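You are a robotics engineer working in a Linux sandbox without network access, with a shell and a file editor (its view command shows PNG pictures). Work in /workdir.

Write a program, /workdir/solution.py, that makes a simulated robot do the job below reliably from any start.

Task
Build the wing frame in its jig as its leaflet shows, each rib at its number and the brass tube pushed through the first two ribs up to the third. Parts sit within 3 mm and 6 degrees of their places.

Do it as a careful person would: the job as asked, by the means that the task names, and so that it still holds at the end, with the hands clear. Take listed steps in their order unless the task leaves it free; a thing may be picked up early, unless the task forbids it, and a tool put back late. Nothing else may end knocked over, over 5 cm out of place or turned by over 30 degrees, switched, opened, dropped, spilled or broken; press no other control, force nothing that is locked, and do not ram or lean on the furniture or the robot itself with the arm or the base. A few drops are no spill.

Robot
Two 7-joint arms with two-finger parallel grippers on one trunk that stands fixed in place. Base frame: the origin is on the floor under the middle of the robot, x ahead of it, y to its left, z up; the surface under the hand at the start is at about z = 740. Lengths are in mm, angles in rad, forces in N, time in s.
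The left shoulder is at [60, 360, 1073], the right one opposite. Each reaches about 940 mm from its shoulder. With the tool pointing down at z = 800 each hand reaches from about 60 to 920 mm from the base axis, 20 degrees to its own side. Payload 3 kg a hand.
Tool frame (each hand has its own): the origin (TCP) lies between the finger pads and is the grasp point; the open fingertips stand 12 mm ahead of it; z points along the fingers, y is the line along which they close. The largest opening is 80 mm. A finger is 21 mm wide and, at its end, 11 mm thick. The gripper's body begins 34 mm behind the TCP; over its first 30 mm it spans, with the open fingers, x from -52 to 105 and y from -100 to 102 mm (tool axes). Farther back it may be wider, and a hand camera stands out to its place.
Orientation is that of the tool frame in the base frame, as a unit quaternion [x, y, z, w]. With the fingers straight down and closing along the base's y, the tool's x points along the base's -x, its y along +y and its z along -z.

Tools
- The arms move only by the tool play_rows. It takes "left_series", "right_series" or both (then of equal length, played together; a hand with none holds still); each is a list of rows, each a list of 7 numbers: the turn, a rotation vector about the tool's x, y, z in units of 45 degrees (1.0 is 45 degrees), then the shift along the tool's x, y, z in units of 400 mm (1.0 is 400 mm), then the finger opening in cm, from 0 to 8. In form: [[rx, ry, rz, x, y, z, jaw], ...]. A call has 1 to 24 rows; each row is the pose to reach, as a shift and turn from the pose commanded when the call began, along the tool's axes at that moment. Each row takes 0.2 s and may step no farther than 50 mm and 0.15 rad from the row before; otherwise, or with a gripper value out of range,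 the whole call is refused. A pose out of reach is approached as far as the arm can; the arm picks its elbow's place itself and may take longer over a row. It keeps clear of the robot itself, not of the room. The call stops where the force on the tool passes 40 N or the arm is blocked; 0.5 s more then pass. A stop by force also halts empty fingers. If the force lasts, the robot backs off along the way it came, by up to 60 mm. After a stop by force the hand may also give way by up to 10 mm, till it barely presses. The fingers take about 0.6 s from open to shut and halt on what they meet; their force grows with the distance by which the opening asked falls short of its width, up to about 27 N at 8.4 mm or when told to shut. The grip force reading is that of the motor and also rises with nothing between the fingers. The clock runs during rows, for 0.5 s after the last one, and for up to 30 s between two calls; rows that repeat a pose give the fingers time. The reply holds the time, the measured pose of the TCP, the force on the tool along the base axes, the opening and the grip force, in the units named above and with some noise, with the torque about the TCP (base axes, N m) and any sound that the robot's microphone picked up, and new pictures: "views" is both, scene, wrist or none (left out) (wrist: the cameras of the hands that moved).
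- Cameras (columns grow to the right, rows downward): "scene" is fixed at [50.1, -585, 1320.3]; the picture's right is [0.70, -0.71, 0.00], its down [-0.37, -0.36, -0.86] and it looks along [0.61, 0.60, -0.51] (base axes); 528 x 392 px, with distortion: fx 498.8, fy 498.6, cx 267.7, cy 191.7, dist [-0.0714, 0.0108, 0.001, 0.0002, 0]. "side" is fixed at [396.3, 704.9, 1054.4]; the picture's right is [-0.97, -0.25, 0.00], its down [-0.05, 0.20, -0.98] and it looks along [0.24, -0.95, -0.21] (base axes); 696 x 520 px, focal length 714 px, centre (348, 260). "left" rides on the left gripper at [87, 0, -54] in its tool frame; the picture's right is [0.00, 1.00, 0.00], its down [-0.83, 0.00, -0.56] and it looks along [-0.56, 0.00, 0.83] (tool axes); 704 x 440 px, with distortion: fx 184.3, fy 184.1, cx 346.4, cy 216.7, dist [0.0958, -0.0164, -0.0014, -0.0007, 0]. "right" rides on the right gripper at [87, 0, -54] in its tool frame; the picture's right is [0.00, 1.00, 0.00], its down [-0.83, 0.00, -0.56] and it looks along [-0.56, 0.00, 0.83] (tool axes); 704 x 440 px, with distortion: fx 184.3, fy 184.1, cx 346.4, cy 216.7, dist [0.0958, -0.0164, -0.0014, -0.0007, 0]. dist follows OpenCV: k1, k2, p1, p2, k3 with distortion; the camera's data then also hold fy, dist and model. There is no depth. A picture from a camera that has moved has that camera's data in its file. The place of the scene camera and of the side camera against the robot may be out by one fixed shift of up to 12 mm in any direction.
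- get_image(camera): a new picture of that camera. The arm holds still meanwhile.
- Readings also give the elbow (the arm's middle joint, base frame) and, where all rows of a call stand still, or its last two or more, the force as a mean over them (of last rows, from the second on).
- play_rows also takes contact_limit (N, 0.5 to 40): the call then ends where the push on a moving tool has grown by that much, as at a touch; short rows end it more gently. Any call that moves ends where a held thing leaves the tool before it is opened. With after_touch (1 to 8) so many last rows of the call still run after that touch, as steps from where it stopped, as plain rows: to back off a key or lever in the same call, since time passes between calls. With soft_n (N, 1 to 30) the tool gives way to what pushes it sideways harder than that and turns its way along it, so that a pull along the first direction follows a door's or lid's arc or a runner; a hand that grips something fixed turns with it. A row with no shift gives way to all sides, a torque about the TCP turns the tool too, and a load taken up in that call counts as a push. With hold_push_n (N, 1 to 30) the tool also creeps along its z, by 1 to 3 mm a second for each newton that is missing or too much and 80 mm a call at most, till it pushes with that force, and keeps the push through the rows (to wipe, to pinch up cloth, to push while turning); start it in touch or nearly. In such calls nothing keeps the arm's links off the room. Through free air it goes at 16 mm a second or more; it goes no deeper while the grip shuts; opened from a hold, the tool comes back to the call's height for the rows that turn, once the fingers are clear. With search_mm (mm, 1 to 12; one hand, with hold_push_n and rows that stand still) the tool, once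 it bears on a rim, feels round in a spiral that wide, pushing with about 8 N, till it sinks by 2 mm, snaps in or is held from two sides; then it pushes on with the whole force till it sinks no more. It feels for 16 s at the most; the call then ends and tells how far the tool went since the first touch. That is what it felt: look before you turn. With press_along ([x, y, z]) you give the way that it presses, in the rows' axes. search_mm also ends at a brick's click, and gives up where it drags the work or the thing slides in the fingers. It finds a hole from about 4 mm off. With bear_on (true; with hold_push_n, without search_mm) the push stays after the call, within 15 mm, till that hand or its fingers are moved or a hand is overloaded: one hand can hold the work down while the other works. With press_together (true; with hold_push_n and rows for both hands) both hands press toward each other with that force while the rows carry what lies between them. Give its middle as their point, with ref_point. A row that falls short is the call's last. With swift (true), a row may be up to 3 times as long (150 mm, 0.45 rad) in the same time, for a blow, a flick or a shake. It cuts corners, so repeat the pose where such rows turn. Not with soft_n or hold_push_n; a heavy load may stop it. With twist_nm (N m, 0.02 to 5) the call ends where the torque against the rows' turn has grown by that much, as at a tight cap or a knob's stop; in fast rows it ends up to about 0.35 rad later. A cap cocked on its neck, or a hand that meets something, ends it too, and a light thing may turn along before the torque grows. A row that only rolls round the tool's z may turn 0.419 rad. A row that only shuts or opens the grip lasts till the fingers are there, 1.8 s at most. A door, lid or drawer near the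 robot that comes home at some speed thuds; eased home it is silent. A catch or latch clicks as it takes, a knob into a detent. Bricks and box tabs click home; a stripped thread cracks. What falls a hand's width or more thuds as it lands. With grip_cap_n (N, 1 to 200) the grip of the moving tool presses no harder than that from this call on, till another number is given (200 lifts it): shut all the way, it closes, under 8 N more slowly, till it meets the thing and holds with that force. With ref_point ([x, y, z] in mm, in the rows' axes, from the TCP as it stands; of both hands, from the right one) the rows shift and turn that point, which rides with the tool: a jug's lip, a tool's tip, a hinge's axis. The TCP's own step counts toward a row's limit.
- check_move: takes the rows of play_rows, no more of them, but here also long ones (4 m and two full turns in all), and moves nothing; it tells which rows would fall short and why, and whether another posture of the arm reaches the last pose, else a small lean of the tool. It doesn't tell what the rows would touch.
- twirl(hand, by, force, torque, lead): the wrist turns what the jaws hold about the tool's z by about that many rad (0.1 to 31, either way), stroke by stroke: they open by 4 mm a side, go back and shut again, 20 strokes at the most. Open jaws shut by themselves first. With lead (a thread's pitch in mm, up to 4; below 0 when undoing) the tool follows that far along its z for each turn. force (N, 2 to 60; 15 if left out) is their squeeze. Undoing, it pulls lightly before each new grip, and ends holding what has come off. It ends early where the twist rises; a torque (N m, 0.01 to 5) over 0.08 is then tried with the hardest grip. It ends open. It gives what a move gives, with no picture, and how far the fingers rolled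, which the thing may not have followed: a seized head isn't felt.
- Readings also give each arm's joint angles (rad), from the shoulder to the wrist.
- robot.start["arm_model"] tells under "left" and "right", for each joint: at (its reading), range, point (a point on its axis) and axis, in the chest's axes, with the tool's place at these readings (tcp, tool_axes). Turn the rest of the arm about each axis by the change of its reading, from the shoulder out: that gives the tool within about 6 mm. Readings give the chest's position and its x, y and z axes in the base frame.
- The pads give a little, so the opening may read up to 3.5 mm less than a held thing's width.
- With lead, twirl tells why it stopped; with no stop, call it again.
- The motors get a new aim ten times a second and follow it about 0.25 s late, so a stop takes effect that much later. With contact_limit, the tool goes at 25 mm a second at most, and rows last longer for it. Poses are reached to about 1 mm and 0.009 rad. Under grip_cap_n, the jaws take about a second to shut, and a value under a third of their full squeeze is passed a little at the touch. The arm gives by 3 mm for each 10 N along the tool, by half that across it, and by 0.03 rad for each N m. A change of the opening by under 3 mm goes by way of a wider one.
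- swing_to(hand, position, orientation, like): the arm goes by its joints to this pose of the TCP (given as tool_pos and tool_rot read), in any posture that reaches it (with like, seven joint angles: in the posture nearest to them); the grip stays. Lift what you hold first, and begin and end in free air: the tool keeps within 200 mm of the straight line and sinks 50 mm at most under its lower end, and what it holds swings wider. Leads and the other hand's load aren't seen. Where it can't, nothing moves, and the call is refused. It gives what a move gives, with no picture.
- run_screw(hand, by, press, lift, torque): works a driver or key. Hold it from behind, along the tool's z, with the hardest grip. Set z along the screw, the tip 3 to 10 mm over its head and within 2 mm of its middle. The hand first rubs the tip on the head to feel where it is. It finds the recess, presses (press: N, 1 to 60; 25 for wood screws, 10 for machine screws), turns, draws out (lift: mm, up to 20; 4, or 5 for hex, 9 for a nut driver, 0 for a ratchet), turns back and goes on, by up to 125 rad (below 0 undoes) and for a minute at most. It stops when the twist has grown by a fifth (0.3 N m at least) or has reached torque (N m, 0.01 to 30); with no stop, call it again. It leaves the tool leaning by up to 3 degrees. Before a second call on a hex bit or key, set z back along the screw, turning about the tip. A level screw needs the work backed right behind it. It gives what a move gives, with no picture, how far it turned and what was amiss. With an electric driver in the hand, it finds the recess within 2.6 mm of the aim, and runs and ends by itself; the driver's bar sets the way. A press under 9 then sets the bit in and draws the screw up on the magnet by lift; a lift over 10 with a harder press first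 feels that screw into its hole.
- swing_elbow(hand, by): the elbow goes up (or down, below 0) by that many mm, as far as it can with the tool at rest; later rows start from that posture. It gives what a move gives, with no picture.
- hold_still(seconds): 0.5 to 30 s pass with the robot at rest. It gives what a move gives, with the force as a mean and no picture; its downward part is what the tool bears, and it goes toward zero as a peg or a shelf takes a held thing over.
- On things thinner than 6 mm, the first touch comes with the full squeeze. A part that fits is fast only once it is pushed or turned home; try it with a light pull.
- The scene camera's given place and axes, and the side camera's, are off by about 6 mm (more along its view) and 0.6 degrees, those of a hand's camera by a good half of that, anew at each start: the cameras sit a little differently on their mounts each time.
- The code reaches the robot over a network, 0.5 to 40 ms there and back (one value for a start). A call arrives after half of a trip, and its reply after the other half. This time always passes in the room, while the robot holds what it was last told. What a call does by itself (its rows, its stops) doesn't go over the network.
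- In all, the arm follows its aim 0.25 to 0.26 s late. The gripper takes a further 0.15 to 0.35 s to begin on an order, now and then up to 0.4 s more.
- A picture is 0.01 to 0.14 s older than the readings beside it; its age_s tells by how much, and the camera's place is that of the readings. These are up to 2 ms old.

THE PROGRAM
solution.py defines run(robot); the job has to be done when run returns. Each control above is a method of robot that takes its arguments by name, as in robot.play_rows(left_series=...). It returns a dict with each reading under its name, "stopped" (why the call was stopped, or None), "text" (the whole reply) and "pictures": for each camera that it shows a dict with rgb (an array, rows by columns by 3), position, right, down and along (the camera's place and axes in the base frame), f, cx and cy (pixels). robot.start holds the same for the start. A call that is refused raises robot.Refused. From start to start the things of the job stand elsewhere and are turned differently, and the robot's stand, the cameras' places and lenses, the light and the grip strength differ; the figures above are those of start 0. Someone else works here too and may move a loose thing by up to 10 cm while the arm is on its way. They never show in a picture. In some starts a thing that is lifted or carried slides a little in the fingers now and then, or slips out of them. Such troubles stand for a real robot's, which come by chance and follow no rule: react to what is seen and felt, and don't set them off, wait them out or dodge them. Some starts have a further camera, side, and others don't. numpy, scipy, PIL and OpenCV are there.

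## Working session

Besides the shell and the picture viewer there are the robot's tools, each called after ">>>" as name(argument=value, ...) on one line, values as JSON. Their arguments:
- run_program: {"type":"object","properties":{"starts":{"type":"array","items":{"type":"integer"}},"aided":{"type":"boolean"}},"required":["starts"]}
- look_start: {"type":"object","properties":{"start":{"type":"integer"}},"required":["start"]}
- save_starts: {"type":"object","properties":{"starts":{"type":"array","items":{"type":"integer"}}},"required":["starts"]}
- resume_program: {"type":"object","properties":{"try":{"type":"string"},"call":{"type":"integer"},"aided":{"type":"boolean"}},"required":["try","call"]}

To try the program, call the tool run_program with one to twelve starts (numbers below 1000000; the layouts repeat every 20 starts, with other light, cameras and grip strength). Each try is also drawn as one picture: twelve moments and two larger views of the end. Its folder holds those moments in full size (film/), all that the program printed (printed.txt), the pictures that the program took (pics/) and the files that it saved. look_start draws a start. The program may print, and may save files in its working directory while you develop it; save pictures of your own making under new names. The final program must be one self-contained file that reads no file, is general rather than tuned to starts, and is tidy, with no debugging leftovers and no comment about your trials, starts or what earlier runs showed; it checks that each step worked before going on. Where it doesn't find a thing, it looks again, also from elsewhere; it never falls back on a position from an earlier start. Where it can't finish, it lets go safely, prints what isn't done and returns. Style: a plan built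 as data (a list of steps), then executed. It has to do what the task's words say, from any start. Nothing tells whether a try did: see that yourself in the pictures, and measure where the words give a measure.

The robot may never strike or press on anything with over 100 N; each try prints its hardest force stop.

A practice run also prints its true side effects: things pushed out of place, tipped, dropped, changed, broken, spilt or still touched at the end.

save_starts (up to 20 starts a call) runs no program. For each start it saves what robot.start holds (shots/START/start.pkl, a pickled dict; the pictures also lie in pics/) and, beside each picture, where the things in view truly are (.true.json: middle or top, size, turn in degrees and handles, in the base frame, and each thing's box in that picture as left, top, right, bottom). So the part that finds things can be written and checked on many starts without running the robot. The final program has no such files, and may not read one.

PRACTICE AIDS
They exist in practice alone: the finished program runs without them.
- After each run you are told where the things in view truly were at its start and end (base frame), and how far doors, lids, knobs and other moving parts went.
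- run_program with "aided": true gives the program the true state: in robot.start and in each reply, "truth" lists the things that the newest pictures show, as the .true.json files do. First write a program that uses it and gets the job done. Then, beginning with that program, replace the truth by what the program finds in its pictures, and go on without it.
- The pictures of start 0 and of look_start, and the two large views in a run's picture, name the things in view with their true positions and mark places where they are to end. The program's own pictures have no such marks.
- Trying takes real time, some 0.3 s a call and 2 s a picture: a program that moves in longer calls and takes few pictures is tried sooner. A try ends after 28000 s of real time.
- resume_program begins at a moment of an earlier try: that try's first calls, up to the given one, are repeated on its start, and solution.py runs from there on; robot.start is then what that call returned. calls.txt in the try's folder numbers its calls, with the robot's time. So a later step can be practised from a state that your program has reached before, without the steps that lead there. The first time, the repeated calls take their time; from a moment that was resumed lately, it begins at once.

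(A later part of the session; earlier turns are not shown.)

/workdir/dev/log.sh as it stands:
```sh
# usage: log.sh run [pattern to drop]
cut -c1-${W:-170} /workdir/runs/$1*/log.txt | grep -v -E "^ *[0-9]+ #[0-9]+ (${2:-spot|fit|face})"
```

```bash
cd /workdir; echo 20; W=150 sh dev/log.sh 025_start20 'spot|fit|face|STATE|found|ribs' | sed -n '/STEP stand rib 5 at its number 0/,/number 2/p' | grep -v press | cut -c6- | head -60;  grep -h -E "found rib 5|ribs " runs/025_start20/log.txt | cut -c1-150
```

```text
20
#529 STEP stand rib 5 at its number 0
#529 route rib 5 3.33 R x20 z19.5 l0 r0 o16 c3 None
#536 route rib 5 3.33 R x20 z19.5 l0 r0 o16 c3 None
#538 last look rib 5 0.95 [-0.52 -0.09 -0.04 | -0.00 0.00 -0.03]
#552 gripped rib 5 3.20 (0.39 0.72 -0.64) (0.02 -0.24 0.02)
#556 T-held rib 5 (0.19 -0.37 -3.90) (-83.00 0.00)
#556 HOLD rib 5 0.84 [-1.53 -0.26 -2.44 | 0.04 0.55 0.04] 3.30
#566 poke 0 0 14 [0.57 -0.25 4.39 | -0.05 -0.02 0.07] (-0.06 0.37 4.71)
#575 poke -1 0 14 [-0.92 0.04 4.39 | 0.06 -0.03 -0.16] (-0.22 0.09 4.33)
#584 poke 1 0 14 [0.86 0.09 4.53 | 0.07 0.09 -0.05] (-1.38 -0.27 4.39)
#595 poke 0 1 14 [-0.22 0.83 4.09 | 0.06 -0.03 -0.05] (0.07 -0.30 4.74)
#604 poke 0 -1 14 [0.07 -0.12 4.39 | 0.06 -0.03 -0.05] (-0.40 0.84 5.08)
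#609 poke -2 0 14 [-0.69 0.24 4.29 | -0.05 -0.02 -0.05] (-0.43 0.03 4.63)
#615 poke 2 0 14 [0.54 -0.07 4.13 | 0.07 0.09 -0.05] (-0.15 -0.01 3.76)
#625 poke 0 2 14 [-0.47 0.75 4.13 | 0.07 0.09 -0.05] (-1.26 -1.11 4.50)
#635 poke 0 -2 14 [0.78 0.19 9.84 | -0.28 0.11 -0.05] (-0.93 1.23 4.23)
#635 SETBACK the rib 5 does not go into its place 
#646 lowered [0.20 -0.21 -3.90 | -0.17 -0.15 -0.32] (-0.40 -0.60 0.30)
#651 T-moved rib 1 (552.00 -33.00 777.00 -83.00 0.00) (552.00 -32.00 778.00 -83.00 3.00)
#651 T-moved rib 2 (556.00 -76.00 777.00 -83.00 0.00) (555.00 -76.00 778.00 -83.00 3.00)
#651 T-moved rib 3 (559.00 -120.00 777.00 -83.00 0.00) (559.00 -120.00 778.00 -83.00 3.00)
#651 T-moved rib 4 (561.00 -165.00 777.00 -83.00 0.00) (562.00 -164.00 778.00 -83.00 3.00)
#651 T-moved rib 5 (565.00 -209.00 805.00 -83.00 0.00) (542.00 96.00 762.00 -5.00 0.00)
#651 T-moved lower spar (539.00 -178.00 770.00 -83.00 0.00) (539.00 -178.00 771.00 -83.00 33.00)
#668 STEP stand rib 5 at its number 1
#668 route rib 5 3.33 R x20 z19.5 l0 r0 o16 c3 None
#678 route rib 5 3.33 R x20 z19.5 l0 r0 o16 c3 None
#680 last look rib 5 0.95 [-0.03 -0.03 -0.01 | 0.00 0.00 -0.05]
#693 gripped rib 5 3.30 (-0.49 0.05 0.03) (-0.02 -0.03 -0.09)
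#697 T-held rib 5 (-0.45 -0.18 -0.72) (-83.00 0.00)
#697 HOLD rib 5 0.84 [-0.51 -0.46 0.13 | 0.09 0.05 0.17] 3.30
#707 poke 0 0 14 [-0.22 0.36 2.21 | 0.10 0.22 -0.26] (-0.67 0.23 4.05)
#711 T-moved rib 5 (565.00 -209.00 809.00 -83.00 0.00) (565.00 -208.00 778.00 -83.00 2.00)
#711 T-moved lower spar (539.00 -178.00 771.00 -83.00 33.00) (539.00 -178.00 771.00 -83.00 26.00)
#713 PLACED rib 5 0.94 [-0.12 -0.24 2.30 | -0.49 2.46 -0.06] (0.18 0.32 3.49)
#713 SETBACK the rib 5 is not in its place 
#730 STEP stand rib 5 at its number 2
  85 #48 ribs 0 (3 6 1 4 0 5 2) (0.94 0.87 0.87 0.92 0.89 0.90 0.89)
  90 #48 ribs 180 (6 3 1 4 0 5 2) (0.50 0.38 0.52 0.53 0.40 0.53 0.57)
  99 #48 found rib 5 0.82 0.91 [538.85 74.62 751.85 | 0.00 0.00 84.10]
 903 #668 ribs 0 (0 5 2) (0.91 0.89 0.92)
 904 #668 ribs 180 (1 6 4) (0.37 0.48 0.82)
 904 #668 found rib 5 0.86 0.87 [539.58 73.67 752.13 | 0.00 0.00 84.71]
 991 #730 ribs 0 (0 5 2) (0.00 0.90 0.91)
 992 #730 ribs 180 (1 3 4) (0.34 0.00 0.82)
 993 #730 found rib 5 0.00 0.04 [536.56 69.22 752.05 | 0.00 -0.00 84.26]
1037 #752 ribs 0 (4 5 2) (0.00 0.86 0.94)
1038 #752 ribs 180 (2 1 4) (0.00 0.38 0.83)
1039 #752 found rib 5 0.00 0.01 [668.45 54.21 752.03 | -0.00 -0.00 84.26]
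1046 #755 UNDONE (stand rib 5 at its number stand rib 6 at its number stand rib 7 at its number lay the upper spar push the tube through ribs 1 and 2 
```

```bash
cd /workdir; echo 21; W=150 sh dev/log.sh 025_start21 'spot|fit|face|STATE|found|ribs|press' | sed -n '/STEP set the tip/,/trailing edge 2/p' | cut -c6- | head -90
```

```text
21
#50 STEP set the tip block on its pins 0
#50 route tip block 16.71 Lf x-3 z18.0 l-8 r5 o44 c17 None
#56 route tip block 16.60 Lf x-3 z18.0 l-8 r5 o44 c17 None
#58 last look tip block 0.95 [-0.40 0.10 -0.12 | -0.00 -0.00 -0.09]
#69 gripped tip block 29.60 (-0.36 0.60 -0.46) (0.03 -0.23 0.01)
#74 T-held tip block (-0.75 0.32 0.14) (-90.00 5.00)
#74 HOLD tip block 0.44 [-0.44 0.75 0.37 | -0.03 -2.97 0.45] 29.60
#83 poke 0 0 16 [0.98 -1.76 0.09 | -0.29 -0.17 -0.08] (0.37 0.59 4.22)
#87 T-moved tip block (627.00 -216.00 806.00 -90.00 5.00) (626.00 -216.00 777.00 -90.00 0.00)
#89 PLACED tip block 0.96 [-0.13 -0.23 0.48 | -0.68 -0.77 0.28] (0.13 0.48 1.18)
#89 STEP lay the lower spar 0
#89 route lower spar 24.76 R x-55 z9.5 l0 r6 o11 c25 None
#101 route lower spar 24.41 R x-55 z9.5 l0 r9 o11 c24 None
#103 last look lower spar 0.95 [-0.02 0.27 0.04 | 0.00 0.00 0.02]
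#113 gripped lower spar 7.00 (-0.76 -0.05 0.79) (0.05 -0.21 0.29)
#117 T-held lower spar (-0.48 -0.46 0.03) (-90.00 4.00)
#117 HOLD lower spar 0.89 [-0.01 -0.33 -1.02 | 0.03 -0.07 -0.00] 7.00
#124 poke 0 0 24 [-0.42 0.71 -0.47 | -0.13 -0.11 0.20] (-0.35 0.91 5.23)
#128 T-moved lower spar (604.00 -53.00 802.00 -90.00 4.00) (605.00 -54.00 770.00 -90.00 0.00)
#135 PLACED lower spar 0.98 [-1.30 0.39 0.98 | -0.34 -0.15 0.03] (1.31 0.47 1.37)
#135 STEP lay the leading edge 0
#135 route leading edge 23.68 R x-55 z9.5 l0 r6 o21 c13 rake:R y-0 l20 by(-18 0)
#144 route leading edge 25.35 R x-55 z9.5 l0 r6 o17 c15 rake:R y-0 l20 by(-18 0)
#153 shove down False (0.17 0.91 0.51) (0.20 -0.40 0.50)
#161 shoved (-17.63 0.41 0.01) (-18.00 0.01 0.00) (0.20 -0.60 0.20)
#162 route leading edge 15.21 R x-55 z9.5 l0 r6 o17 c15 None
#164 T-moved leading edge (846.00 -70.00 763.00 -90.00 0.00) (831.00 -70.00 763.00 -90.00 0.00)
#170 route leading edge 15.52 R x-55 z9.5 l0 r6 o17 c16 None
#172 last look leading edge 0.95 [0.09 0.11 0.16 | 0.00 0.00 -0.05]
#180 blocked [-0.31 -0.30 -1.70 | 0.49 -0.17 -0.12] (-0.20 -0.10 0.10)
#181 SETBACK the fingers met something beside the leading edge 
#204 STEP lay the leading edge 1
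#204 route leading edge 22.74 R x-55 z9.5 l0 r9 o13 c23 None
#215 route leading edge 18.24 R x-55 z9.5 l0 r9 o15 c18 None
#217 last look leading edge 0.96 [-0.49 0.21 0.17 | 0.00 -0.00 -0.04]
#231 gripped leading edge 6.80 (-0.43 -0.49 0.25) (-0.08 0.12 0.05)
#235 T-held leading edge (-0.67 0.17 1.17) (-87.00 2.00)
#235 HOLD leading edge 0.92 [-0.26 -0.09 0.17 | 0.01 -0.01 -0.07] 6.80
#254 poke 0 0 19 [0.78 0.51 -0.91 | 0.00 -0.18 -0.16] (-0.72 -0.13 4.92)
#258 T-moved leading edge (571.00 -54.00 806.00 -87.00 2.00) (570.00 -52.00 775.00 -88.00 1.00)
#258 T-moved tip block (626.00 -216.00 777.00 -90.00 0.00) (621.00 -212.00 797.00 -115.00 41.00)
#265 PLACED leading edge 0.97 [0.86 0.99 3.05 | 1.87 1.15 -0.46] (0.89 2.17 6.01)
#265 SETBACK the leading edge is not in its place 
#286 STEP lay the leading edge 2
#286 route leading edge 3.33 R x-55 z9.5 l0 r0 o20 c3 None
#300 route leading edge 3.33 R x-55 z9.5 l0 r0 o20 c3 None
#303 last look leading edge 0.95 [0.02 -0.21 0.05 | 0.00 -0.00 -0.05]
#318 gripped leading edge 7.20 (-0.12 -0.23 0.08) (0.08 0.06 0.10)
#321 T-held leading edge (-0.34 0.44 -0.01) (-87.00 1.00)
#321 T-moved tip block (621.00 -212.00 797.00 -115.00 41.00) (623.00 -217.00 788.00 -104.00 18.00)
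#321 HOLD leading edge 0.92 [-0.56 -0.22 -0.07 | 0.03 -0.07 0.04] 7.20
#327 poke 0 0 19 [0.46 0.68 0.04 | 0.01 -0.01 -0.15] (0.30 0.86 4.90)
#331 T-moved leading edge (571.00 -54.00 804.00 -87.00 1.00) (571.00 -53.00 773.00 -88.00 1.00)
#331 T-moved tip block (623.00 -217.00 788.00 -104.00 18.00) (612.00 -215.00 803.00 -110.00 45.00)
#338 PLACED leading edge 0.95 [0.70 0.36 0.73 | 0.98 0.14 -0.22] (0.71 0.92 1.08)
#338 STEP lay the trailing edge 0
#345 shove down False (0.20 0.01 -0.29) (-0.30 -0.70 -0.60)
#347 shoved (-12.50 0.51 0.11) (-12.00 0.00 0.00) (-0.70 -0.50 0.10)
#348 route trailing edge 24.65 R x-55 z9.5 l0 r6 o29 c12 drag:R y180 l-35 by(-48 0)
```

```bash
cd /workdir; wc -l src/*.py dev/hook.py; cat src/a_geometry.py src/b_models.py
```

```text
  153 src/a_geometry.py
  158 src/b_models.py
  229 src/c_vision.py
  142 src/d_hand.py
  197 src/e_bench.py
  211 src/f_grip.py
  229 src/g_steps.py
  100 src/h_plan.py
   70 dev/hook.py
 1489 total
"""Builds the model wing frame in its jig, following the leaflet.

Every thing on the bench is modelled as convex pieces. The hand cameras find
the things by fitting those models to the edges in their pictures; the same
models give the clearances for each grip. Lengths are in mm, and angles in
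degrees unless they are part of a rotation vector.
"""
import functools
import itertools
from dataclasses import dataclass, replace

import cv2
import numpy as np
from scipy.ndimage import gaussian_filter1d, map_coordinates
from scipy.optimize import linear_sum_assignment
from scipy.spatial import ConvexHull
from scipy.spatial.transform import Rotation


class Setback(Exception):
    """A step did not work out; it can be tried again after a new look."""


# ---------------------------------------------------------------- geometry

def pose(shift=(0, 0, 0), **turns):
    """A 4 x 4 pose: the shift, then the named turns (x=, y=, z=) in order."""
    result = np.eye(4)
    for axis, angle in turns.items():
        result[:3, :3] = result[:3, :3] @ cv2.Rodrigues(np.radians(angle) * np.eye(3)["xyz".index(axis)])[0]
    result[:3, 3] = shift
    return result


def twist(six):
    """The pose of a shift and a rotation vector."""
    result = pose(six[:3])
    result[:3, :3] = Rotation.from_rotvec(six[3:]).as_matrix()
    return result


def untwist(frame):
    return np.r_[frame[:3, 3], Rotation.from_matrix(frame[:3, :3]).as_rotvec()]


def inverse(frame):
    result = np.eye(4)
    result[:3, :3] = frame[:3, :3].T
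    result[:3, 3] = -frame[:3, :3].T @ frame[:3, 3]
    return result


def apply(frame, points):
    return np.asarray(points, float) @ frame[:3, :3].T + frame[:3, 3]


def moved(frame, shift):
    """The pose shifted along the base axes."""
    return pose(shift) @ frame


def between(first, second, share):
    """The pose that lies this share of the way from the first to the second."""
    return first @ twist(untwist(inverse(first) @ second) * share)


def heading(frame):
    return np.degrees(np.arctan2(frame[1, 0], frame[0, 0]))


def unit(vectors):
    return vectors / np.maximum(np.linalg.norm(vectors, axis=-1, keepdims=True), 1e-9)


def box(xs, ys, zs):
    return np.array(list(itertools.product(xs, ys, zs)), float)


def prism(outline, ys):
    """An outline in x and z, drawn out along y."""
    return np.array([(x, y, z) for y in ys for x, z in outline], float)


def circle(radius, sides=16):
    angles = np.arange(sides) * 2 * np.pi / sides
    return radius * np.c_[np.cos(angles), np.sin(angles)]


class Shape:
    """Convex pieces, with points sampled along their edges."""

    def __init__(self, pieces, spacing=2.5):
        faces, samples = [], []
        for corners in pieces:
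            planes = []
            for plane in ConvexHull(corners).equations:
                if not any(np.allclose(plane, known, atol=1e-5) for known in planes):
                    planes.append(plane)
            planes = np.array(planes)
            faces.append(planes)
            touching = np.abs(corners @ planes[:, :3].T + planes[:, 3]) < 1e-3
            for a, b in itertools.combinations(range(len(corners)), 2):
                shared = np.flatnonzero(touching[a] & touching[b])
                if len(shared) == 2:
                    edge = corners[b] - corners[a]
                    length = np.linalg.norm(edge)
                    count = int(np.clip(length / spacing, min(3, np.ceil(length / 1.5)), 60))
                    samples += [np.vstack([corners[a] + edge * (i + 0.5) / count, edge / length,
                                           planes[shared, :3]]) for i in range(count)]
        samples = np.array(samples)
        self.points, self.tangents, self.normals = samples[:, 0], samples[:, 1], samples[:, 2:]
        self.planes = np.tile([0.0, 0, 0, -1], (len(faces), max(map(len, faces)), 1))
        for row, planes in zip(self.planes, faces):
            row[:len(planes)] = planes
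        self.corners = np.vstack(pieces)
        self.low, self.high = self.corners.min(0), self.corners.max(0)
        self.centres = np.array([(p.min(0) + p.max(0)) / 2 for p in pieces])
        self.radii = np.array([np.linalg.norm(np.ptp(p, axis=0)) / 2 for p in pieces])

    def hit(self, origin, rays):
        """How far each ray goes before it meets the shape (inf if it misses)."""
        towards = self.centres - origin
        aside = np.sum(towards ** 2, 1) - (rays @ towards.T) ** 2
        ray, piece = np.nonzero(aside < self.radii ** 2)
        planes = self.planes[piece]
        rate = np.einsum("ijk,ik->ij", planes[..., :3], rays[ray]) + 1e-12
        crossing = -(planes[..., :3] @ origin + planes[..., 3]) / rate
        enter = np.where(rate < 0, crossing, -np.inf).max(1)
        leave = np.where(rate > 0, crossing, np.inf).min(1)
        met = (enter < leave) & (enter > 0)
        distance = np.full(len(rays), np.inf)
        np.minimum.at(distance, ray[met], enter[met])
        return distance

    def clearance(self, points, limit):
        """About how far the nearest of the points is outside the shape, up to the limit."""
        points = points[np.all((points > self.low - limit) & (points < self.high + limit), axis=1)]
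        apart = np.linalg.norm(points[:, None] - self.centres, axis=2) - self.radii
        point, piece = np.nonzero(apart < limit)
        planes = self.planes[piece]
        outside = np.einsum("ijk,ik->ij", planes[..., :3], points[point]) + planes[..., 3]
        outside[~planes[..., :3].any(2)] = -np.inf
        return outside.max(1).min(initial=limit)


def distance(first, first_pose, second, second_pose, limit):
    """About how far two shapes are apart, up to the limit; below 0 they overlap."""
    into = inverse(second_pose) @ first_pose
    corners = apply(into, first.corners)
    if np.any(corners.min(0) > second.high + limit) or np.any(corners.max(0) < second.low - limit):
        return limit
    return min(second.clearance(apply(into, first.points), limit),
               first.clearance(apply(inverse(into), second.points), limit))


# ---------------------------------------------------------------- the kit
#
# The jig's frame lies on its plan sheet: x runs from the leading to the
# trailing edge and y from the tip to the root. A part's frame has x along its
# length, from nose to tail or from tip to root, and y across it.

TABLE = 740.0
BOARD = 14.2
SEAT = 12.7
SPAR_X = -33.5
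RIB_YS = 160.0 - 44.0 * np.arange(7)
STRIP_HALF = 147.0
STRIP_Y = 16.8
WEB_TOP = 13.8
TUBE_HOLE = (22.0, 0.0, 9.0)
TUBE_HALF = 50.0
SLOTS = 32.0 * np.arange(-3, 4)

# Colour mixes in which a thing stands out from its surroundings.
WOOD = (1.0, 0.0, -1.0)
DARK = (-0.3, -0.6, -0.1)
GREY = (0.4, -1.0, 0.2)
PAPER = (1.0, -0.9, 0.0)


@dataclass(eq=False)
class Thing:
    name: str
    kind: str
    shape: Shape
    colour: tuple
    home: np.ndarray = None
    bulk: Shape = None
    lines: np.ndarray = None
    pose: np.ndarray = None

    def __post_init__(self):
        self.bulk = self.bulk or self.shape


def strip_line(root_x, sweep):
    """The place of a strip that moves by sweep along x from one rib to the next."""
    slope = sweep / 44.0
    return pose((root_x + slope * (STRIP_Y - RIB_YS[0]), STRIP_Y, SEAT), z=-np.degrees(np.arctan(slope)))


LEADING_LINE, SPAR_LINE, TRAILING_LINE = strip_line(-74.2, -2), strip_line(SPAR_X, 0), strip_line(71.35, 6)


def cradle(place, half, top):
    """A post with a chamfered slot along its y."""
    outer = half + 3.4
    wall = np.array([(half, 0), (outer, 0), (outer, top), (half + 2, top), (half, top - 2.4)])
    pieces = [box((-outer, outer), (-3.5, 3.5), (-SEAT, 0))]
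    pieces += [prism(wall * (side, 1), (-3.5, 3.5)) for side in (-1, 1)]
    return [apply(place, piece) for piece in pieces]


def jig_model():
    posts = [box((-45.4, 14.3), (-152.4, -134.5), (0, SEAT))]
    for x, y in itertools.product((-49.5, 11.5), RIB_YS):
        posts += cradle(pose((x, y, SEAT), z=90), 2.44, 7.9)
    for line, half, stop in ((LEADING_LINE, 4.47, 8), (SPAR_LINE, 4.47, 19.9), (TRAILING_LINE, 8.45, 5.8)):
        for y in (138, 50, -82):
            posts += cradle(line @ pose((0, (y - STRIP_Y) / line[1, 1], 0)), half, 5.9)
        x = apply(line, (0, 150.7, 0))[0]
        posts.append(box((x - 4.85, x + 4.85), (164.6, 170.4), (0, SEAT + stop)))
    pins = [box((x - 2.5, x + 2.5), (-146, -141), (SEAT, SEAT + 12)) for x in (-33.5, 2.5)]
    board = box((-96, 96), (-187, 187), (-BOARD, 0))
    printed = [[(x, y, 0), (1, 0, 0)] for k, y in enumerate(RIB_YS) for x in np.arange(-60 + 1.5 * k, 62 - 6.2 * k, 2)]
    printed += [[(x, y, 0), (0, 1, 0)] for x in (-29.5, -37.5) for y in np.arange(-130, 130, 3)]
    return Thing("jig", "fixture", Shape(posts), DARK, bulk=Shape(posts + pins + [board]), lines=np.array(printed))


def holder_model():
    pieces = [box((-110, 110), (-43, 43), (0, 5))]
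    for y in (-32.5, 30):
        ys = (y - 4.5, y + 4.5)
        pieces.append(box((-106, 106), ys, (5, 12)))
        pieces += [box((x + 2.5 * side, x + 6 * side), ys, (12, 19)) for x in SLOTS for side in (-1, 1)]
    return Thing("rib holder", "fixture", Shape(pieces), GREY)


def rack_model():
    pieces = [box((-57.5, 61.5), (-125, 125), (0, 6))]
    pieces += [box((-57.5, 57.5), (y - 4, y + 4), (6, 18)) for y in (-114.5, -35.5, 35.5, 114.5)]
    pieces += [box((x - 1.5, x + 1.5), (y - 4, y + 4), (18, 23)) for x in (-54, -42) for y in (-35.5, 35.5)]
    return Thing("stick holder", "fixture", Shape(pieces), GREY)


def leaflet_model():
    """The leaning card; its frame lies under the middle of its lower edge."""
    card = prism([(0, 4), (150, 265), (152, 265), (2, 4)], (-210, 210))
    stand = prism([(-5, 0), (151, 265), (230, 265), (100, 0)], (-210, 210))
    return Thing("leaflet", "fixture", Shape([card]), PAPER, bulk=Shape([stand]))


def rib_model(k):
    nose, tail, notch = -35.7 + 2 * k, 96.0 - 6 * k, 4.45
    front = [(nose + 1.2, 0), (nose, 1.2), (-notch, 0)]
    front += [(nose + (-notch - nose) * share, z) for share, z in ((0, 10), (0.25, 13.8), (0.6, 17.3), (1, 20.3))]
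    rear = [(tail - 1.2, 0), (tail, 1.2), (notch, 0)]
    rear += [(notch + (tail - notch) * share, z) for share, z in ((0, 20.1), (0.27, 18.6), (0.6, 13.4), (1, 5))]
    pieces = [prism(front, (-2, 2)), prism(rear, (-2, 2)), box((-notch - 1, notch + 1), (-2, 2), (6.15, WEB_TOP))]
    return Thing(f"rib {k + 1}", "rib", Shape(pieces), WOOD, home=pose((SPAR_X, RIB_YS[k], SEAT)))


def strip_model(name, section, line):
    corners = apply(pose(z=-90), prism(section, (-STRIP_HALF, STRIP_HALF)))
    return Thing(name, "strip", Shape([corners]), WOOD, home=line @ pose(z=90))


def block_model():
    profile = [(0.02, 0), (0, 3.4), (0, 10.1), (0.14, 18), (0.31, 19.7), (0.51, 18.4), (1, 2.8), (1, 0)]
    sections = [(15, -51.4, 51.7, 1), (-3.1, -47.3, 48.5, 0.95), (-13.5, -36.7, 37.5, 0.7), (-15.1, -29.9, 29.8, 0.59)]
    corners = [(nose + (tail - nose) * share, y, z * scale) for y, nose, tail, scale in sections for share, z in profile]
    return Thing("tip block", "block", Shape([np.array(corners)]), WOOD, home=pose((-12.8, -145.4, SEAT)))


def tube_model():
    corners = np.vstack([prism(circle(4), (2 - TUBE_HALF, TUBE_HALF - 2)), prism(circle(3), (-TUBE_HALF, TUBE_HALF))])
    home = pose((SPAR_X, RIB_YS[2] + 2 + TUBE_HALF, SEAT)) @ pose(TUBE_HOLE, z=90)
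    return Thing("tube", "tube", Shape([apply(pose(z=-90), corners)]), WOOD, home=home)


def kit():
    spar = [(-3.2, 0), (-4, 0.8), (-4, 5.2), (-3.2, 6), (3.2, 6), (4, 5.2), (4, 0.8), (3.2, 0)]
    leading = [(-3, 0), (4, 0), (4, 10), (0, 8.7), (-3, 6.8), (-4, 3.5), (-4, 1.2)]
    trailing = [(-8, 0), (8, 0), (8, 1.9), (-8, 5.5)]
    things = [jig_model(), holder_model(), rack_model(), leaflet_model(),
              strip_model("trailing edge", trailing, TRAILING_LINE),
              strip_model("leading edge", leading, LEADING_LINE),
              strip_model("lower spar", spar, SPAR_LINE),
              strip_model("upper spar", spar, moved(SPAR_LINE, (0, 0, WEB_TOP))),
              *map(rib_model, range(7)), block_model(), tube_model()]
    return {thing.name: thing for thing in things}


@functools.lru_cache(maxsize=None)
def gripper_shape(opening):
    """Fingers, body, camera and wrist in the tool's frame, for a whole-numbered opening."""
    pieces = [box((-half, half), side * (opening / 2 + np.array([0, thick])), zs) for side in (-1, 1)
              for half, thick, zs in ((10.9, 11.9, (-3.7, 12)), (12.1, 22.7, (-20, -3.7)), (12.1, 29, (-34, -20)))]
    pieces.append(box((-34, 34), (-101, 101), (-105, -33)))
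    pieces.append(box((-52, 87), (-24, 24), (-105, -44)))
    pieces.append(prism(circle(20, 8) + (87, -54), (-22, 22)))
    pieces.append(box((-52, 52), (-52, 52), (-230, -105)))
    return Shape(pieces, spacing=6.0)


def fingers_as_seen(opening):
    """The fingers' pads and shanks as the camera sees them."""
    pad = [(0, 10), (14, 10), (16, -9), (0, -9)]
    shank = [(5, -6), (17, -4), (28, -22), (28, -40), (12, -40), (12, -22)]
    return [np.array([(x, side * (opening / 2 + y), z) for x in (-11, 11) for y, z in outline])
            for side in (-1, 1) for outline in (pad, shank)]
```

```bash
cd /workdir; cat src/c_vision.py src/d_hand.py
```

```text
# ---------------------------------------------------------------- vision

class View:
    """One picture of a hand's camera."""

    def __init__(self, hand, picture):
        self.hand, self.tool = hand, hand.tool
        self.rgb = np.asarray(picture["rgb"], np.float32)
        self.focal = np.array([picture["f"], picture.get("fy", picture["f"])])
        self.centre = np.array([picture["cx"], picture["cy"]])
        self.dist = picture.get("dist", np.zeros(5))
        self.given = pose(picture["position"])
        self.given[:3, :3] = np.transpose([picture["right"], picture["down"], picture["along"]])
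        self.clear = np.zeros(self.rgb.shape[:2], np.uint8)
        self.clear[6:-66, 6:-6] = 1
        for piece in fingers_as_seen(hand.gap):
            outline = cv2.convexHull(np.int32(self.project(apply(self.tool, piece)).round()))
            cv2.fillConvexPoly(self.clear, outline, 0)
            cv2.polylines(self.clear, [outline], True, 0, 1 if hand.gap < 40 else 12)

    @property
    def frame(self):
        return self.given @ self.hand.mount_error

    def project(self, points):
        """The pixels of base-frame points; those out of the lens's range land far outside."""
        local = apply(inverse(self.frame), points)
        x, y = np.moveaxis(local[..., :2] / np.maximum(local[..., 2:], 1e-3), -1, 0)
        k1, k2, p1, p2, k3 = self.dist
        x, y = np.clip(x, -5, 5), np.clip(y, -5, 5)
        r2 = np.minimum(x * x + y * y, 4.5)
        gain = 1 + r2 * (k1 + r2 * (k2 + r2 * k3))
        bent = (x * gain + 2 * p1 * x * y + p2 * (r2 + 2 * x * x), y * gain + p1 * (r2 + 2 * y * y) + 2 * p2 * x * y)
        return np.stack(bent, -1) * self.focal + self.centre

    def usable(self, pixels):
        """Whether the pixels lie in the picture, clear of the gripper."""
        return sample(self.clear, pixels, order=0) > 0

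    def classes(self):
        """How much each pixel looks like wood, dark plastic and paper; the gripper's body gives the white."""
        white = np.median(self.rgb[-40:-5, 200:-200], axis=(0, 1))
        rgb = cv2.GaussianBlur(self.rgb, (0, 0), 0.6) / white
        red, green, blue = np.moveaxis(rgb, -1, 0)
        level = rgb.mean(2)
        wood = ramp((red - blue) / (0.4 * level + 0.6), 0.09, 0.22) * ramp(red - green, -0.08, -0.02)
        plain = np.clip(1 - wood - ramp((green - red) / (level + 0.05), 0.1, 0.22), 0, 1)
        light = ramp(level, 0.45, 0.65)
        return np.dstack([wood, plain * (1 - light), plain * light]).astype(np.float32)


def ramp(values, low, high):
    return np.clip((values - low) / (high - low), 0, 1)


def sample(image, pixels, order=1):
    return map_coordinates(image, [pixels[..., 1], pixels[..., 0]], order=order)


def overhead(views, mix, points):
    """The mix of classes that the views show on a level grid of points, the steep and near views counting most."""
    total, weights = 0.0, 1e-12
    for view in views:
        pixels = view.project(points).astype(np.float32)
        sight = view.frame[:3, 3] - points
        weight = sight[..., 2] ** 4 / np.sum(sight ** 2, -1) ** 3
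        weight *= cv2.remap(view.clear, pixels, None, cv2.INTER_NEAREST)
        total += weight * cv2.remap(view.classes @ np.float32(mix), pixels, None, cv2.INTER_LINEAR)
        weights += weight
    return total / weights


def outline_of(points):
    """The lines (normal and offset) round the points as seen from above."""
    return ConvexHull(points[:, :2]).equations


def stencil(corners, cell):
    """Points and weights that add up to 1 on a footprint and 0 around it; the ends count as much as the middle."""
    low, high = corners[:, :2].min(0), corners[:, :2].max(0)
    axes = [np.arange(a - 5 * cell, b + 5 * cell, cell / 2) for a, b in zip(low, high)]
    points = np.stack(np.meshgrid(*axes), -1).reshape(-1, 2)
    lines = outline_of(corners)
    outside = (points @ lines[:, :2].T + lines[:, 2]).max(1)
    long = np.argmax(high - low)
    along = points[:, long] - (low + high)[long] / 2
    beyond = np.abs(along) - (high - low)[long] / 2
    abreast = (points[:, 1 - long] > low[1 - long]) & (points[:, 1 - long] < high[1 - long])
    inside, ring = outside < 0, (outside > 1.5 * cell) & (outside < 4.5 * cell)
    weights = (inside / inside.sum() - (ring & (beyond < 0)) / np.sum(ring & (beyond < 0))) / 3
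    for end in (along < 0, along > 0):
        within, past = inside & end & (beyond > -4 * cell), ring & end & abreast & (beyond > 0)
        weights += (within / within.sum() - past / past.sum()) / 3
    return points[weights != 0], weights[weights != 0]


def search(views, corners, mix, centre, span, yaws, cell=1.5, taken=()):
    """The best place (score, pose) for a footprint within the span of the centre, whose z is the height to look at.

    The outlines in taken belong to other things and are blanked out.
    """
    points, weights = stencil(corners, cell)
    radius = int(np.linalg.norm(points, axis=1).max() / cell) + 2
    counts = np.ceil(np.broadcast_to(span, 2) / cell).astype(int)
    xs, ys = (middle + cell * np.arange(-count - radius, count + radius + 1) for middle, count in zip(centre, counts))
    grid = np.stack(np.broadcast_arrays(xs[None], ys[:, None], centre[2]), -1)
    seen = overhead(views, mix, grid).astype(np.float32)
    for other in taken:
        outline = cv2.convexHull(np.int32(((other[:, :2] - (xs[0], ys[0])) / cell).round()))
        cv2.fillConvexPoly(seen, outline, 0)
        cv2.polylines(seen, [outline], True, 0, 2)
    best = (-np.inf, None)
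    for yaw in yaws:
        cells = np.int32((points @ pose(z=yaw)[:2, :2].T / cell).round()) + radius
        kernel = np.zeros((2 * radius + 1,) * 2, np.float32)
        np.add.at(kernel, (cells[:, 1], cells[:, 0]), weights)
        _, score, _, (column, row) = cv2.minMaxLoc(cv2.matchTemplate(seen, kernel, cv2.TM_CCORR))
        if score > best[0]:
            best = (score, pose(grid[row + radius, column + radius], z=yaw))
    return best


def outline_samples(view, thing, others):
    """The thing's edges that stand out against the background: points and directions across them, in its frame."""
    shape, eye = thing.shape, apply(inverse(thing.pose), view.frame[:3, 3])
    sight = shape.points - eye
    facing = np.einsum("ijk,ik->ij", shape.normals, unit(sight))
    rim = (facing[:, 0] * facing[:, 1] < 0) & view.usable(view.project(apply(thing.pose, shape.points)))
    points, sight = shape.points[rim], sight[rim]
    across = unit(np.cross(shape.tangents[rim], sight))
    across *= np.sign(np.einsum("ik,ijk->i", across, shape.normals[rim]))[:, None]
    depth = np.linalg.norm(sight, axis=1)
    pixel = across * depth[:, None] / (1.2 * view.focal[0])
    free = np.isfinite(shape.hit(eye, unit(sight - 1.2 * pixel)))
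    for steps in (0.3, 2.5):
        free &= np.isinf(shape.hit(eye, unit(sight + steps * pixel)))
    free &= shape.hit(eye, unit(sight - 0.05 * pixel)) > depth - 1.5
    points, across, tangents, pixel, depth = (a[free] for a in (points, across, shape.tangents[rim], pixel, depth))
    free = np.ones(len(points), bool)
    for other in others:
        into = inverse(other.pose) @ thing.pose
        for steps in (-2, 2.5):
            met = other.bulk.hit(apply(into, eye), unit(points + steps * pixel - eye) @ into[:3, :3].T)
            free &= np.isinf(met) if other.colour == thing.colour and steps > 0 else met > depth - 1.5
    return points[free], across[free], tangents[free]


def printed_samples(view, thing, others):
    """The points of the thing's printed lines that nothing covers."""
    points, tangents = thing.lines[:, 0], thing.lines[:, 1]
    across = np.cross(tangents, (0, 0, 1))
    free = view.usable(view.project(apply(thing.pose, points)))
    for other in (thing, *others):
        into = inverse(other.pose) @ thing.pose
        eye = apply(inverse(other.pose), view.frame[:3, 3])
        for side in (-2.5, 2.5):
            sight = apply(into, points[free] + side * across[free]) - eye
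            free[free] = other.bulk.hit(eye, unit(sight)) > np.linalg.norm(sight, axis=1) - 1
    return points[free], across[free], tangents[free]


def find_edges(view, thing, samples, reach, printed):
    """Looks across each sample for the picture's edge or line, as far as reach pixels.

    Gives the points that were in sight, the pixels found, the directions across them, and which were found.
    """
    points, across, tangents = samples
    pixels, ahead, aside = (view.project(apply(thing.pose, points + 0.1 * step)) for step in (0, tangents, across))
    normals = unit(ahead - pixels) @ [[0, 1], [-1, 0]]
    normals *= np.sign(np.sum((aside - pixels) * normals, 1))[:, None]
    seen = view.usable(pixels + 2.5 * normals) & view.usable(pixels - 2.5 * normals)
    points, pixels, normals = points[seen], pixels[seen], normals[seen]
    offsets = np.arange(-reach - 5, reach + 5.1, 0.25)
    profiles = sample(view.rgb @ np.float32(thing.colour), pixels[:, None] + normals[:, None] * offsets[:, None])
    if printed:
        strength, least = -gaussian_filter1d(profiles, 6, order=2) * 36, 1.5
    else:
        strength, least = -gaussian_filter1d(profiles, 3.5, order=1) * 4, 3.5
    peaks = np.zeros_like(strength)
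    inner = strength[:, 1:-1]
    peaks[:, 1:-1] = inner * ((inner >= strength[:, :-2]) & (inner > strength[:, 2:]))
    best = np.argmax(peaks * (np.abs(offsets) <= reach) * (1 - 0.5 * np.abs(offsets) / reach), 1).clip(1, len(offsets) - 2)
    before, peak, after = (strength[np.arange(len(best)), best + k] for k in (-1, 0, 1))
    offset = offsets[best] + 0.125 * (before - after) / np.minimum(before - 2 * peak + after, -1e-6)
    return points, pixels + normals * offset[:, None], normals, (peak > least) & (np.abs(offset) <= reach)


def fit(views, thing, spread, others=(), reaches=(6, 3, 2), calibrate=False):
    """Moves the thing's pose till its edges lie on the pictures'; gives the share of them that then do.

    spread: how far the pose may be off, in mm along and degrees about the thing's axes. With calibrate,
    the views are of one hand and the error of its camera's mount is found as well.
    """
    start, swell = thing.pose, 0.0
    firmness = 1 / np.r_[spread[:3], np.radians(spread[3:]), 0.15, np.r_[5, 5, 5, 0.01, 0.01, 0.01][:6 * calibrate]]
    share = 0.0
    for reach in reaches:
        found = [(view, False, *find_edges(view, thing, outline_samples(view, thing, others), reach, False))
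                 for view in views]
        if thing.lines is not None:
            found += [(view, True, *find_edges(view, thing, printed_samples(view, thing, others), reach, True))
                      for view in views]
        for _ in range(4):
            slopes, misses, hits = [], [], []
            for view, printed, points, pixels, normals, good in found:
                placed = apply(thing.pose, points)
                now = view.project(placed)
                slope = np.stack([np.sum((view.project(placed + step) - now) * normals, 1) for step in 0.01 * np.eye(3)], 1) / 0.01
                own, lens = slope @ thing.pose[:3, :3], slope @ view.frame[:3, :3]
                columns = [own, np.cross(points, own), np.full((len(points), 1), 1.0 - printed)]
                if calibrate:
                    columns += [-lens, -np.cross(apply(inverse(view.frame), placed), lens)]
                slopes.append(np.hstack(columns))
                misses.append(np.sum((pixels - now) * normals, 1) - swell * (not printed))
                hits.append(good)
            slopes, misses, hits = map(np.concatenate, (slopes, misses, hits))
            weights = hits / (1 + (misses / (reach / 4)) ** 2)
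            off = np.r_[untwist(inverse(start) @ thing.pose), swell, untwist(views[0].hand.mount_error)[:6 * calibrate]]
            step = np.linalg.solve(slopes.T * weights @ slopes + np.diag(firmness ** 2),
                                   slopes.T @ (weights * misses) - firmness ** 2 * off)
            thing.pose = thing.pose @ twist(step[:6])
            swell += step[6]
            if calibrate:
                views[0].hand.mount_error = views[0].hand.mount_error @ twist(step[7:])
        share = np.sum(hits & (np.abs(misses) < 1.0)) / (len(misses) + 5)
    return share


# ---------------------------------------------------------------- the hands

DOWN = pose(y=180)
CAMERA = np.array([87.0, 0.0, -54.0])
WIDE = 80.0
UP = np.array([0.0, 0.0, 1.0])


def tool_pose(place, yaw=0.0, lean=0.0, roll=0.0):
    """Fingers down. At yaw 0 the camera is on the robot's side; lean points the fingers away from it."""
    return pose(place, z=yaw, y=-lean, x=roll) @ DOWN


def camera_pose(place, yaw=0.0, lean=0.0, roll=0.0):
    """The tool's pose that puts its camera at the place."""
    return tool_pose(place, yaw, lean, roll) @ pose(-CAMERA)


class Hand:
    """One arm with its gripper and camera."""

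    def __init__(self, robot, side):
        self.robot, self.side = robot, side
        self.sign = 1 if side == "left" else -1
        self.shoulder = np.array([60.0, 360.0 * self.sign, 1073.0])
        self.rest = tool_pose((430, 470 * self.sign, 1010))
        self.mount_error = np.eye(4)
        # What it holds, that part's pose in the tool's frame, and the tool's pose where it was picked up.
        self.load = self.hold = self.origin = None
        self.read(robot.start)
        self.aim, self.jaw = self.tool, WIDE

    def read(self, reply):
        self.tool = pose(reply[f"{self.side}_tool_pos"])
        self.tool[:3, :3] = Rotation.from_quat(reply[f"{self.side}_tool_rot"]).as_matrix()
        self.gap = reply[f"{self.side}_finger_gap"]
        self.force = np.array(reply.get(f"{self.side}_mean force", reply[f"{self.side}_ft_force"]), float)
        if self.load:
            self.load.pose = self.tool @ self.hold

    def look(self):
        return View(self, self.robot.get_image(camera=self.side)["pictures"][self.side])

    def yaw(self, tool):
        """The tool's yaw, counted within the wrist's travel, and how far that is from the travel's middle."""
        axes = tool @ DOWN
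        yaw = np.degrees(np.arctan2(axes[1, 0] - axes[0, 1], axes[0, 0] + axes[1, 1]))
        out = tool[:3, 3] - self.shoulder
        middle = np.degrees(np.arctan2(out[1], out[0])) - 45 * self.sign
        off = (yaw - middle + 180) % 360 - 180
        return middle + off, abs(off)

    def spare_reach(self, tool):
        """How many mm the arm has to spare at this pose; below 0 it is out of reach."""
        out = apply(tool, (0, 0, -207)) - self.shoulder
        along = out @ tool[:3, 2]
        stretch = np.hypot(np.linalg.norm(out - along * tool[:3, 2]) - 88, along)
        return min(713 - stretch, stretch - 260, 4 * (148 - self.yaw(tool)[1]))

    def path(self, start, end, step=40.0, ease=True):
        """Poses for rows from start to end, turning the way that the wrist allows."""
        yaws = self.yaw(start)[0], self.yaw(end)[0]
        tilts = [pose(z=-yaw) @ moved(tool, -tool[:3, 3]) for yaw, tool in zip(yaws, (start, end))]
        turn = np.radians(abs(yaws[1] - yaws[0])) + np.linalg.norm(untwist(inverse(tilts[0]) @ tilts[1])[3:])
        shift = end[:3, 3] - start[:3, 3]
        rows = max(np.linalg.norm(shift) / step, turn / min(0.13, step / 150))
        count = int(max(1.5 * rows, np.sqrt(20 * rows)) if ease else rows) + 1
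        shares = np.arange(1, count + 1) / count
        shares = shares ** 2 * (3 - 2 * shares) if ease else shares
        return [pose(start[:3, 3] + shift * share, z=np.interp(share, (0, 1), yaws)) @ between(*tilts, share)
                for share in shares]

    def play(self, tools, jaw=None, **options):
        """Runs through the poses, one to a row; tells whether a touch stopped it."""
        self.jaw = self.jaw if jaw is None else float(np.clip(jaw, 0, WIDE))
        for first in range(0, len(tools), 24):
            batch = tools[first:first + 24]
            steps = [untwist(inverse(self.aim) @ tool) for tool in batch]
            rows = [[*map(float, step[3:] / (np.pi / 4)), *map(float, step[:3] / 400), self.jaw / 10] for step in steps]
            reply = self.robot.play_rows(**{f"{self.side}_series": rows}, **options)
            self.read(reply)
            miss = untwist(inverse(batch[-1]) @ self.tool)
            if reply["stopped"] or np.linalg.norm(miss[:3]) > 12 or np.linalg.norm(miss[3:]) > 0.08:
                if reply["stopped"] and "contact_limit" in options:
                    start, way = self.aim[:3, 3], (batch[-1] - self.aim)[:3, 3]
                    self.aim = between(self.aim, batch[-1], (self.tool[:3, 3] - start) @ way / max(way @ way, 1e-6))
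                    return True
                self.aim = self.tool
                raise Setback(f"the {self.side} hand fell short: {reply['stopped'] or 'out of reach'}")
            self.aim = batch[-1]
        return False

    def go(self, *stops, jaw=None, step=40.0):
        tools = [self.aim]
        for stop in stops:
            if not np.allclose(stop, tools[-1], atol=1e-3):
                tools += self.path(tools[-1], stop, step)
        self.play(tools[1:] + tools[-1:], jaw)
        # Rows count from the robot's own aim, which the readings show only roughly.
        self.aim = between(self.aim, self.tool, 0.3)

    def settle_on(self, goal, tolerance=0.35):
        """Corrects the pose until the readings show it at the goal."""
        self.go(goal, step=12.0)
        for _ in range(6):
            miss = untwist(inverse(goal) @ self.tool)
            if np.hypot(*miss[:2]) < tolerance and abs(miss[2]) < 2 * tolerance and np.abs(miss[3:]).max() < tolerance / 100:
                break
            self.aim = between(self.aim, self.tool, 0.5)
            self.play([goal])

    def feel(self, goal, limit=2.0, step=0.8):
        """Moves slowly toward the goal; tells whether it touched something on the way."""
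        return self.play(self.path(self.aim, goal, step, ease=False), contact_limit=limit)

    def press(self, way, force, far):
        """Creeps along the way, giving to the sides, until it is held up with that force or has gone too far."""
        start = self.tool
        rows = [[0.0] * 6 + [self.jaw / 10]] * 5
        while (self.tool - start)[:3, 3] @ way < far:
            before = self.tool
            self.read(self.robot.play_rows(**{f"{self.side}_series": rows}, hold_push_n=force, soft_n=1,
                                           press_along=[*map(float, way @ self.aim[:3, :3])]))
            self.aim = self.tool
            note("press", (self.tool - start)[:3, 3], self.force)
            if np.linalg.norm((self.tool - before)[:3, 3]) < 0.25:
                break

    def drag(self, shift, force=3.0):
        """Moves level by the shift while bearing down with the force."""
        tools = self.path(self.aim, moved(self.aim, shift), 1.5, ease=False)
        for first in range(0, len(tools), 12):
            sunk = (0, 0, (self.tool - tools[0])[2, 3])
            self.aim = moved(self.aim, (0, 0, (self.tool - self.aim)[2, 3]))
            self.play([moved(tool, sunk) for tool in tools[first:first + 12]],
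                      hold_push_n=force, press_along=[*map(float, -UP @ self.aim[:3, :3])])
        self.aim = self.tool

    def set_jaw(self, opening, **options):
        self.play([self.aim] * 3, opening, **options)
```

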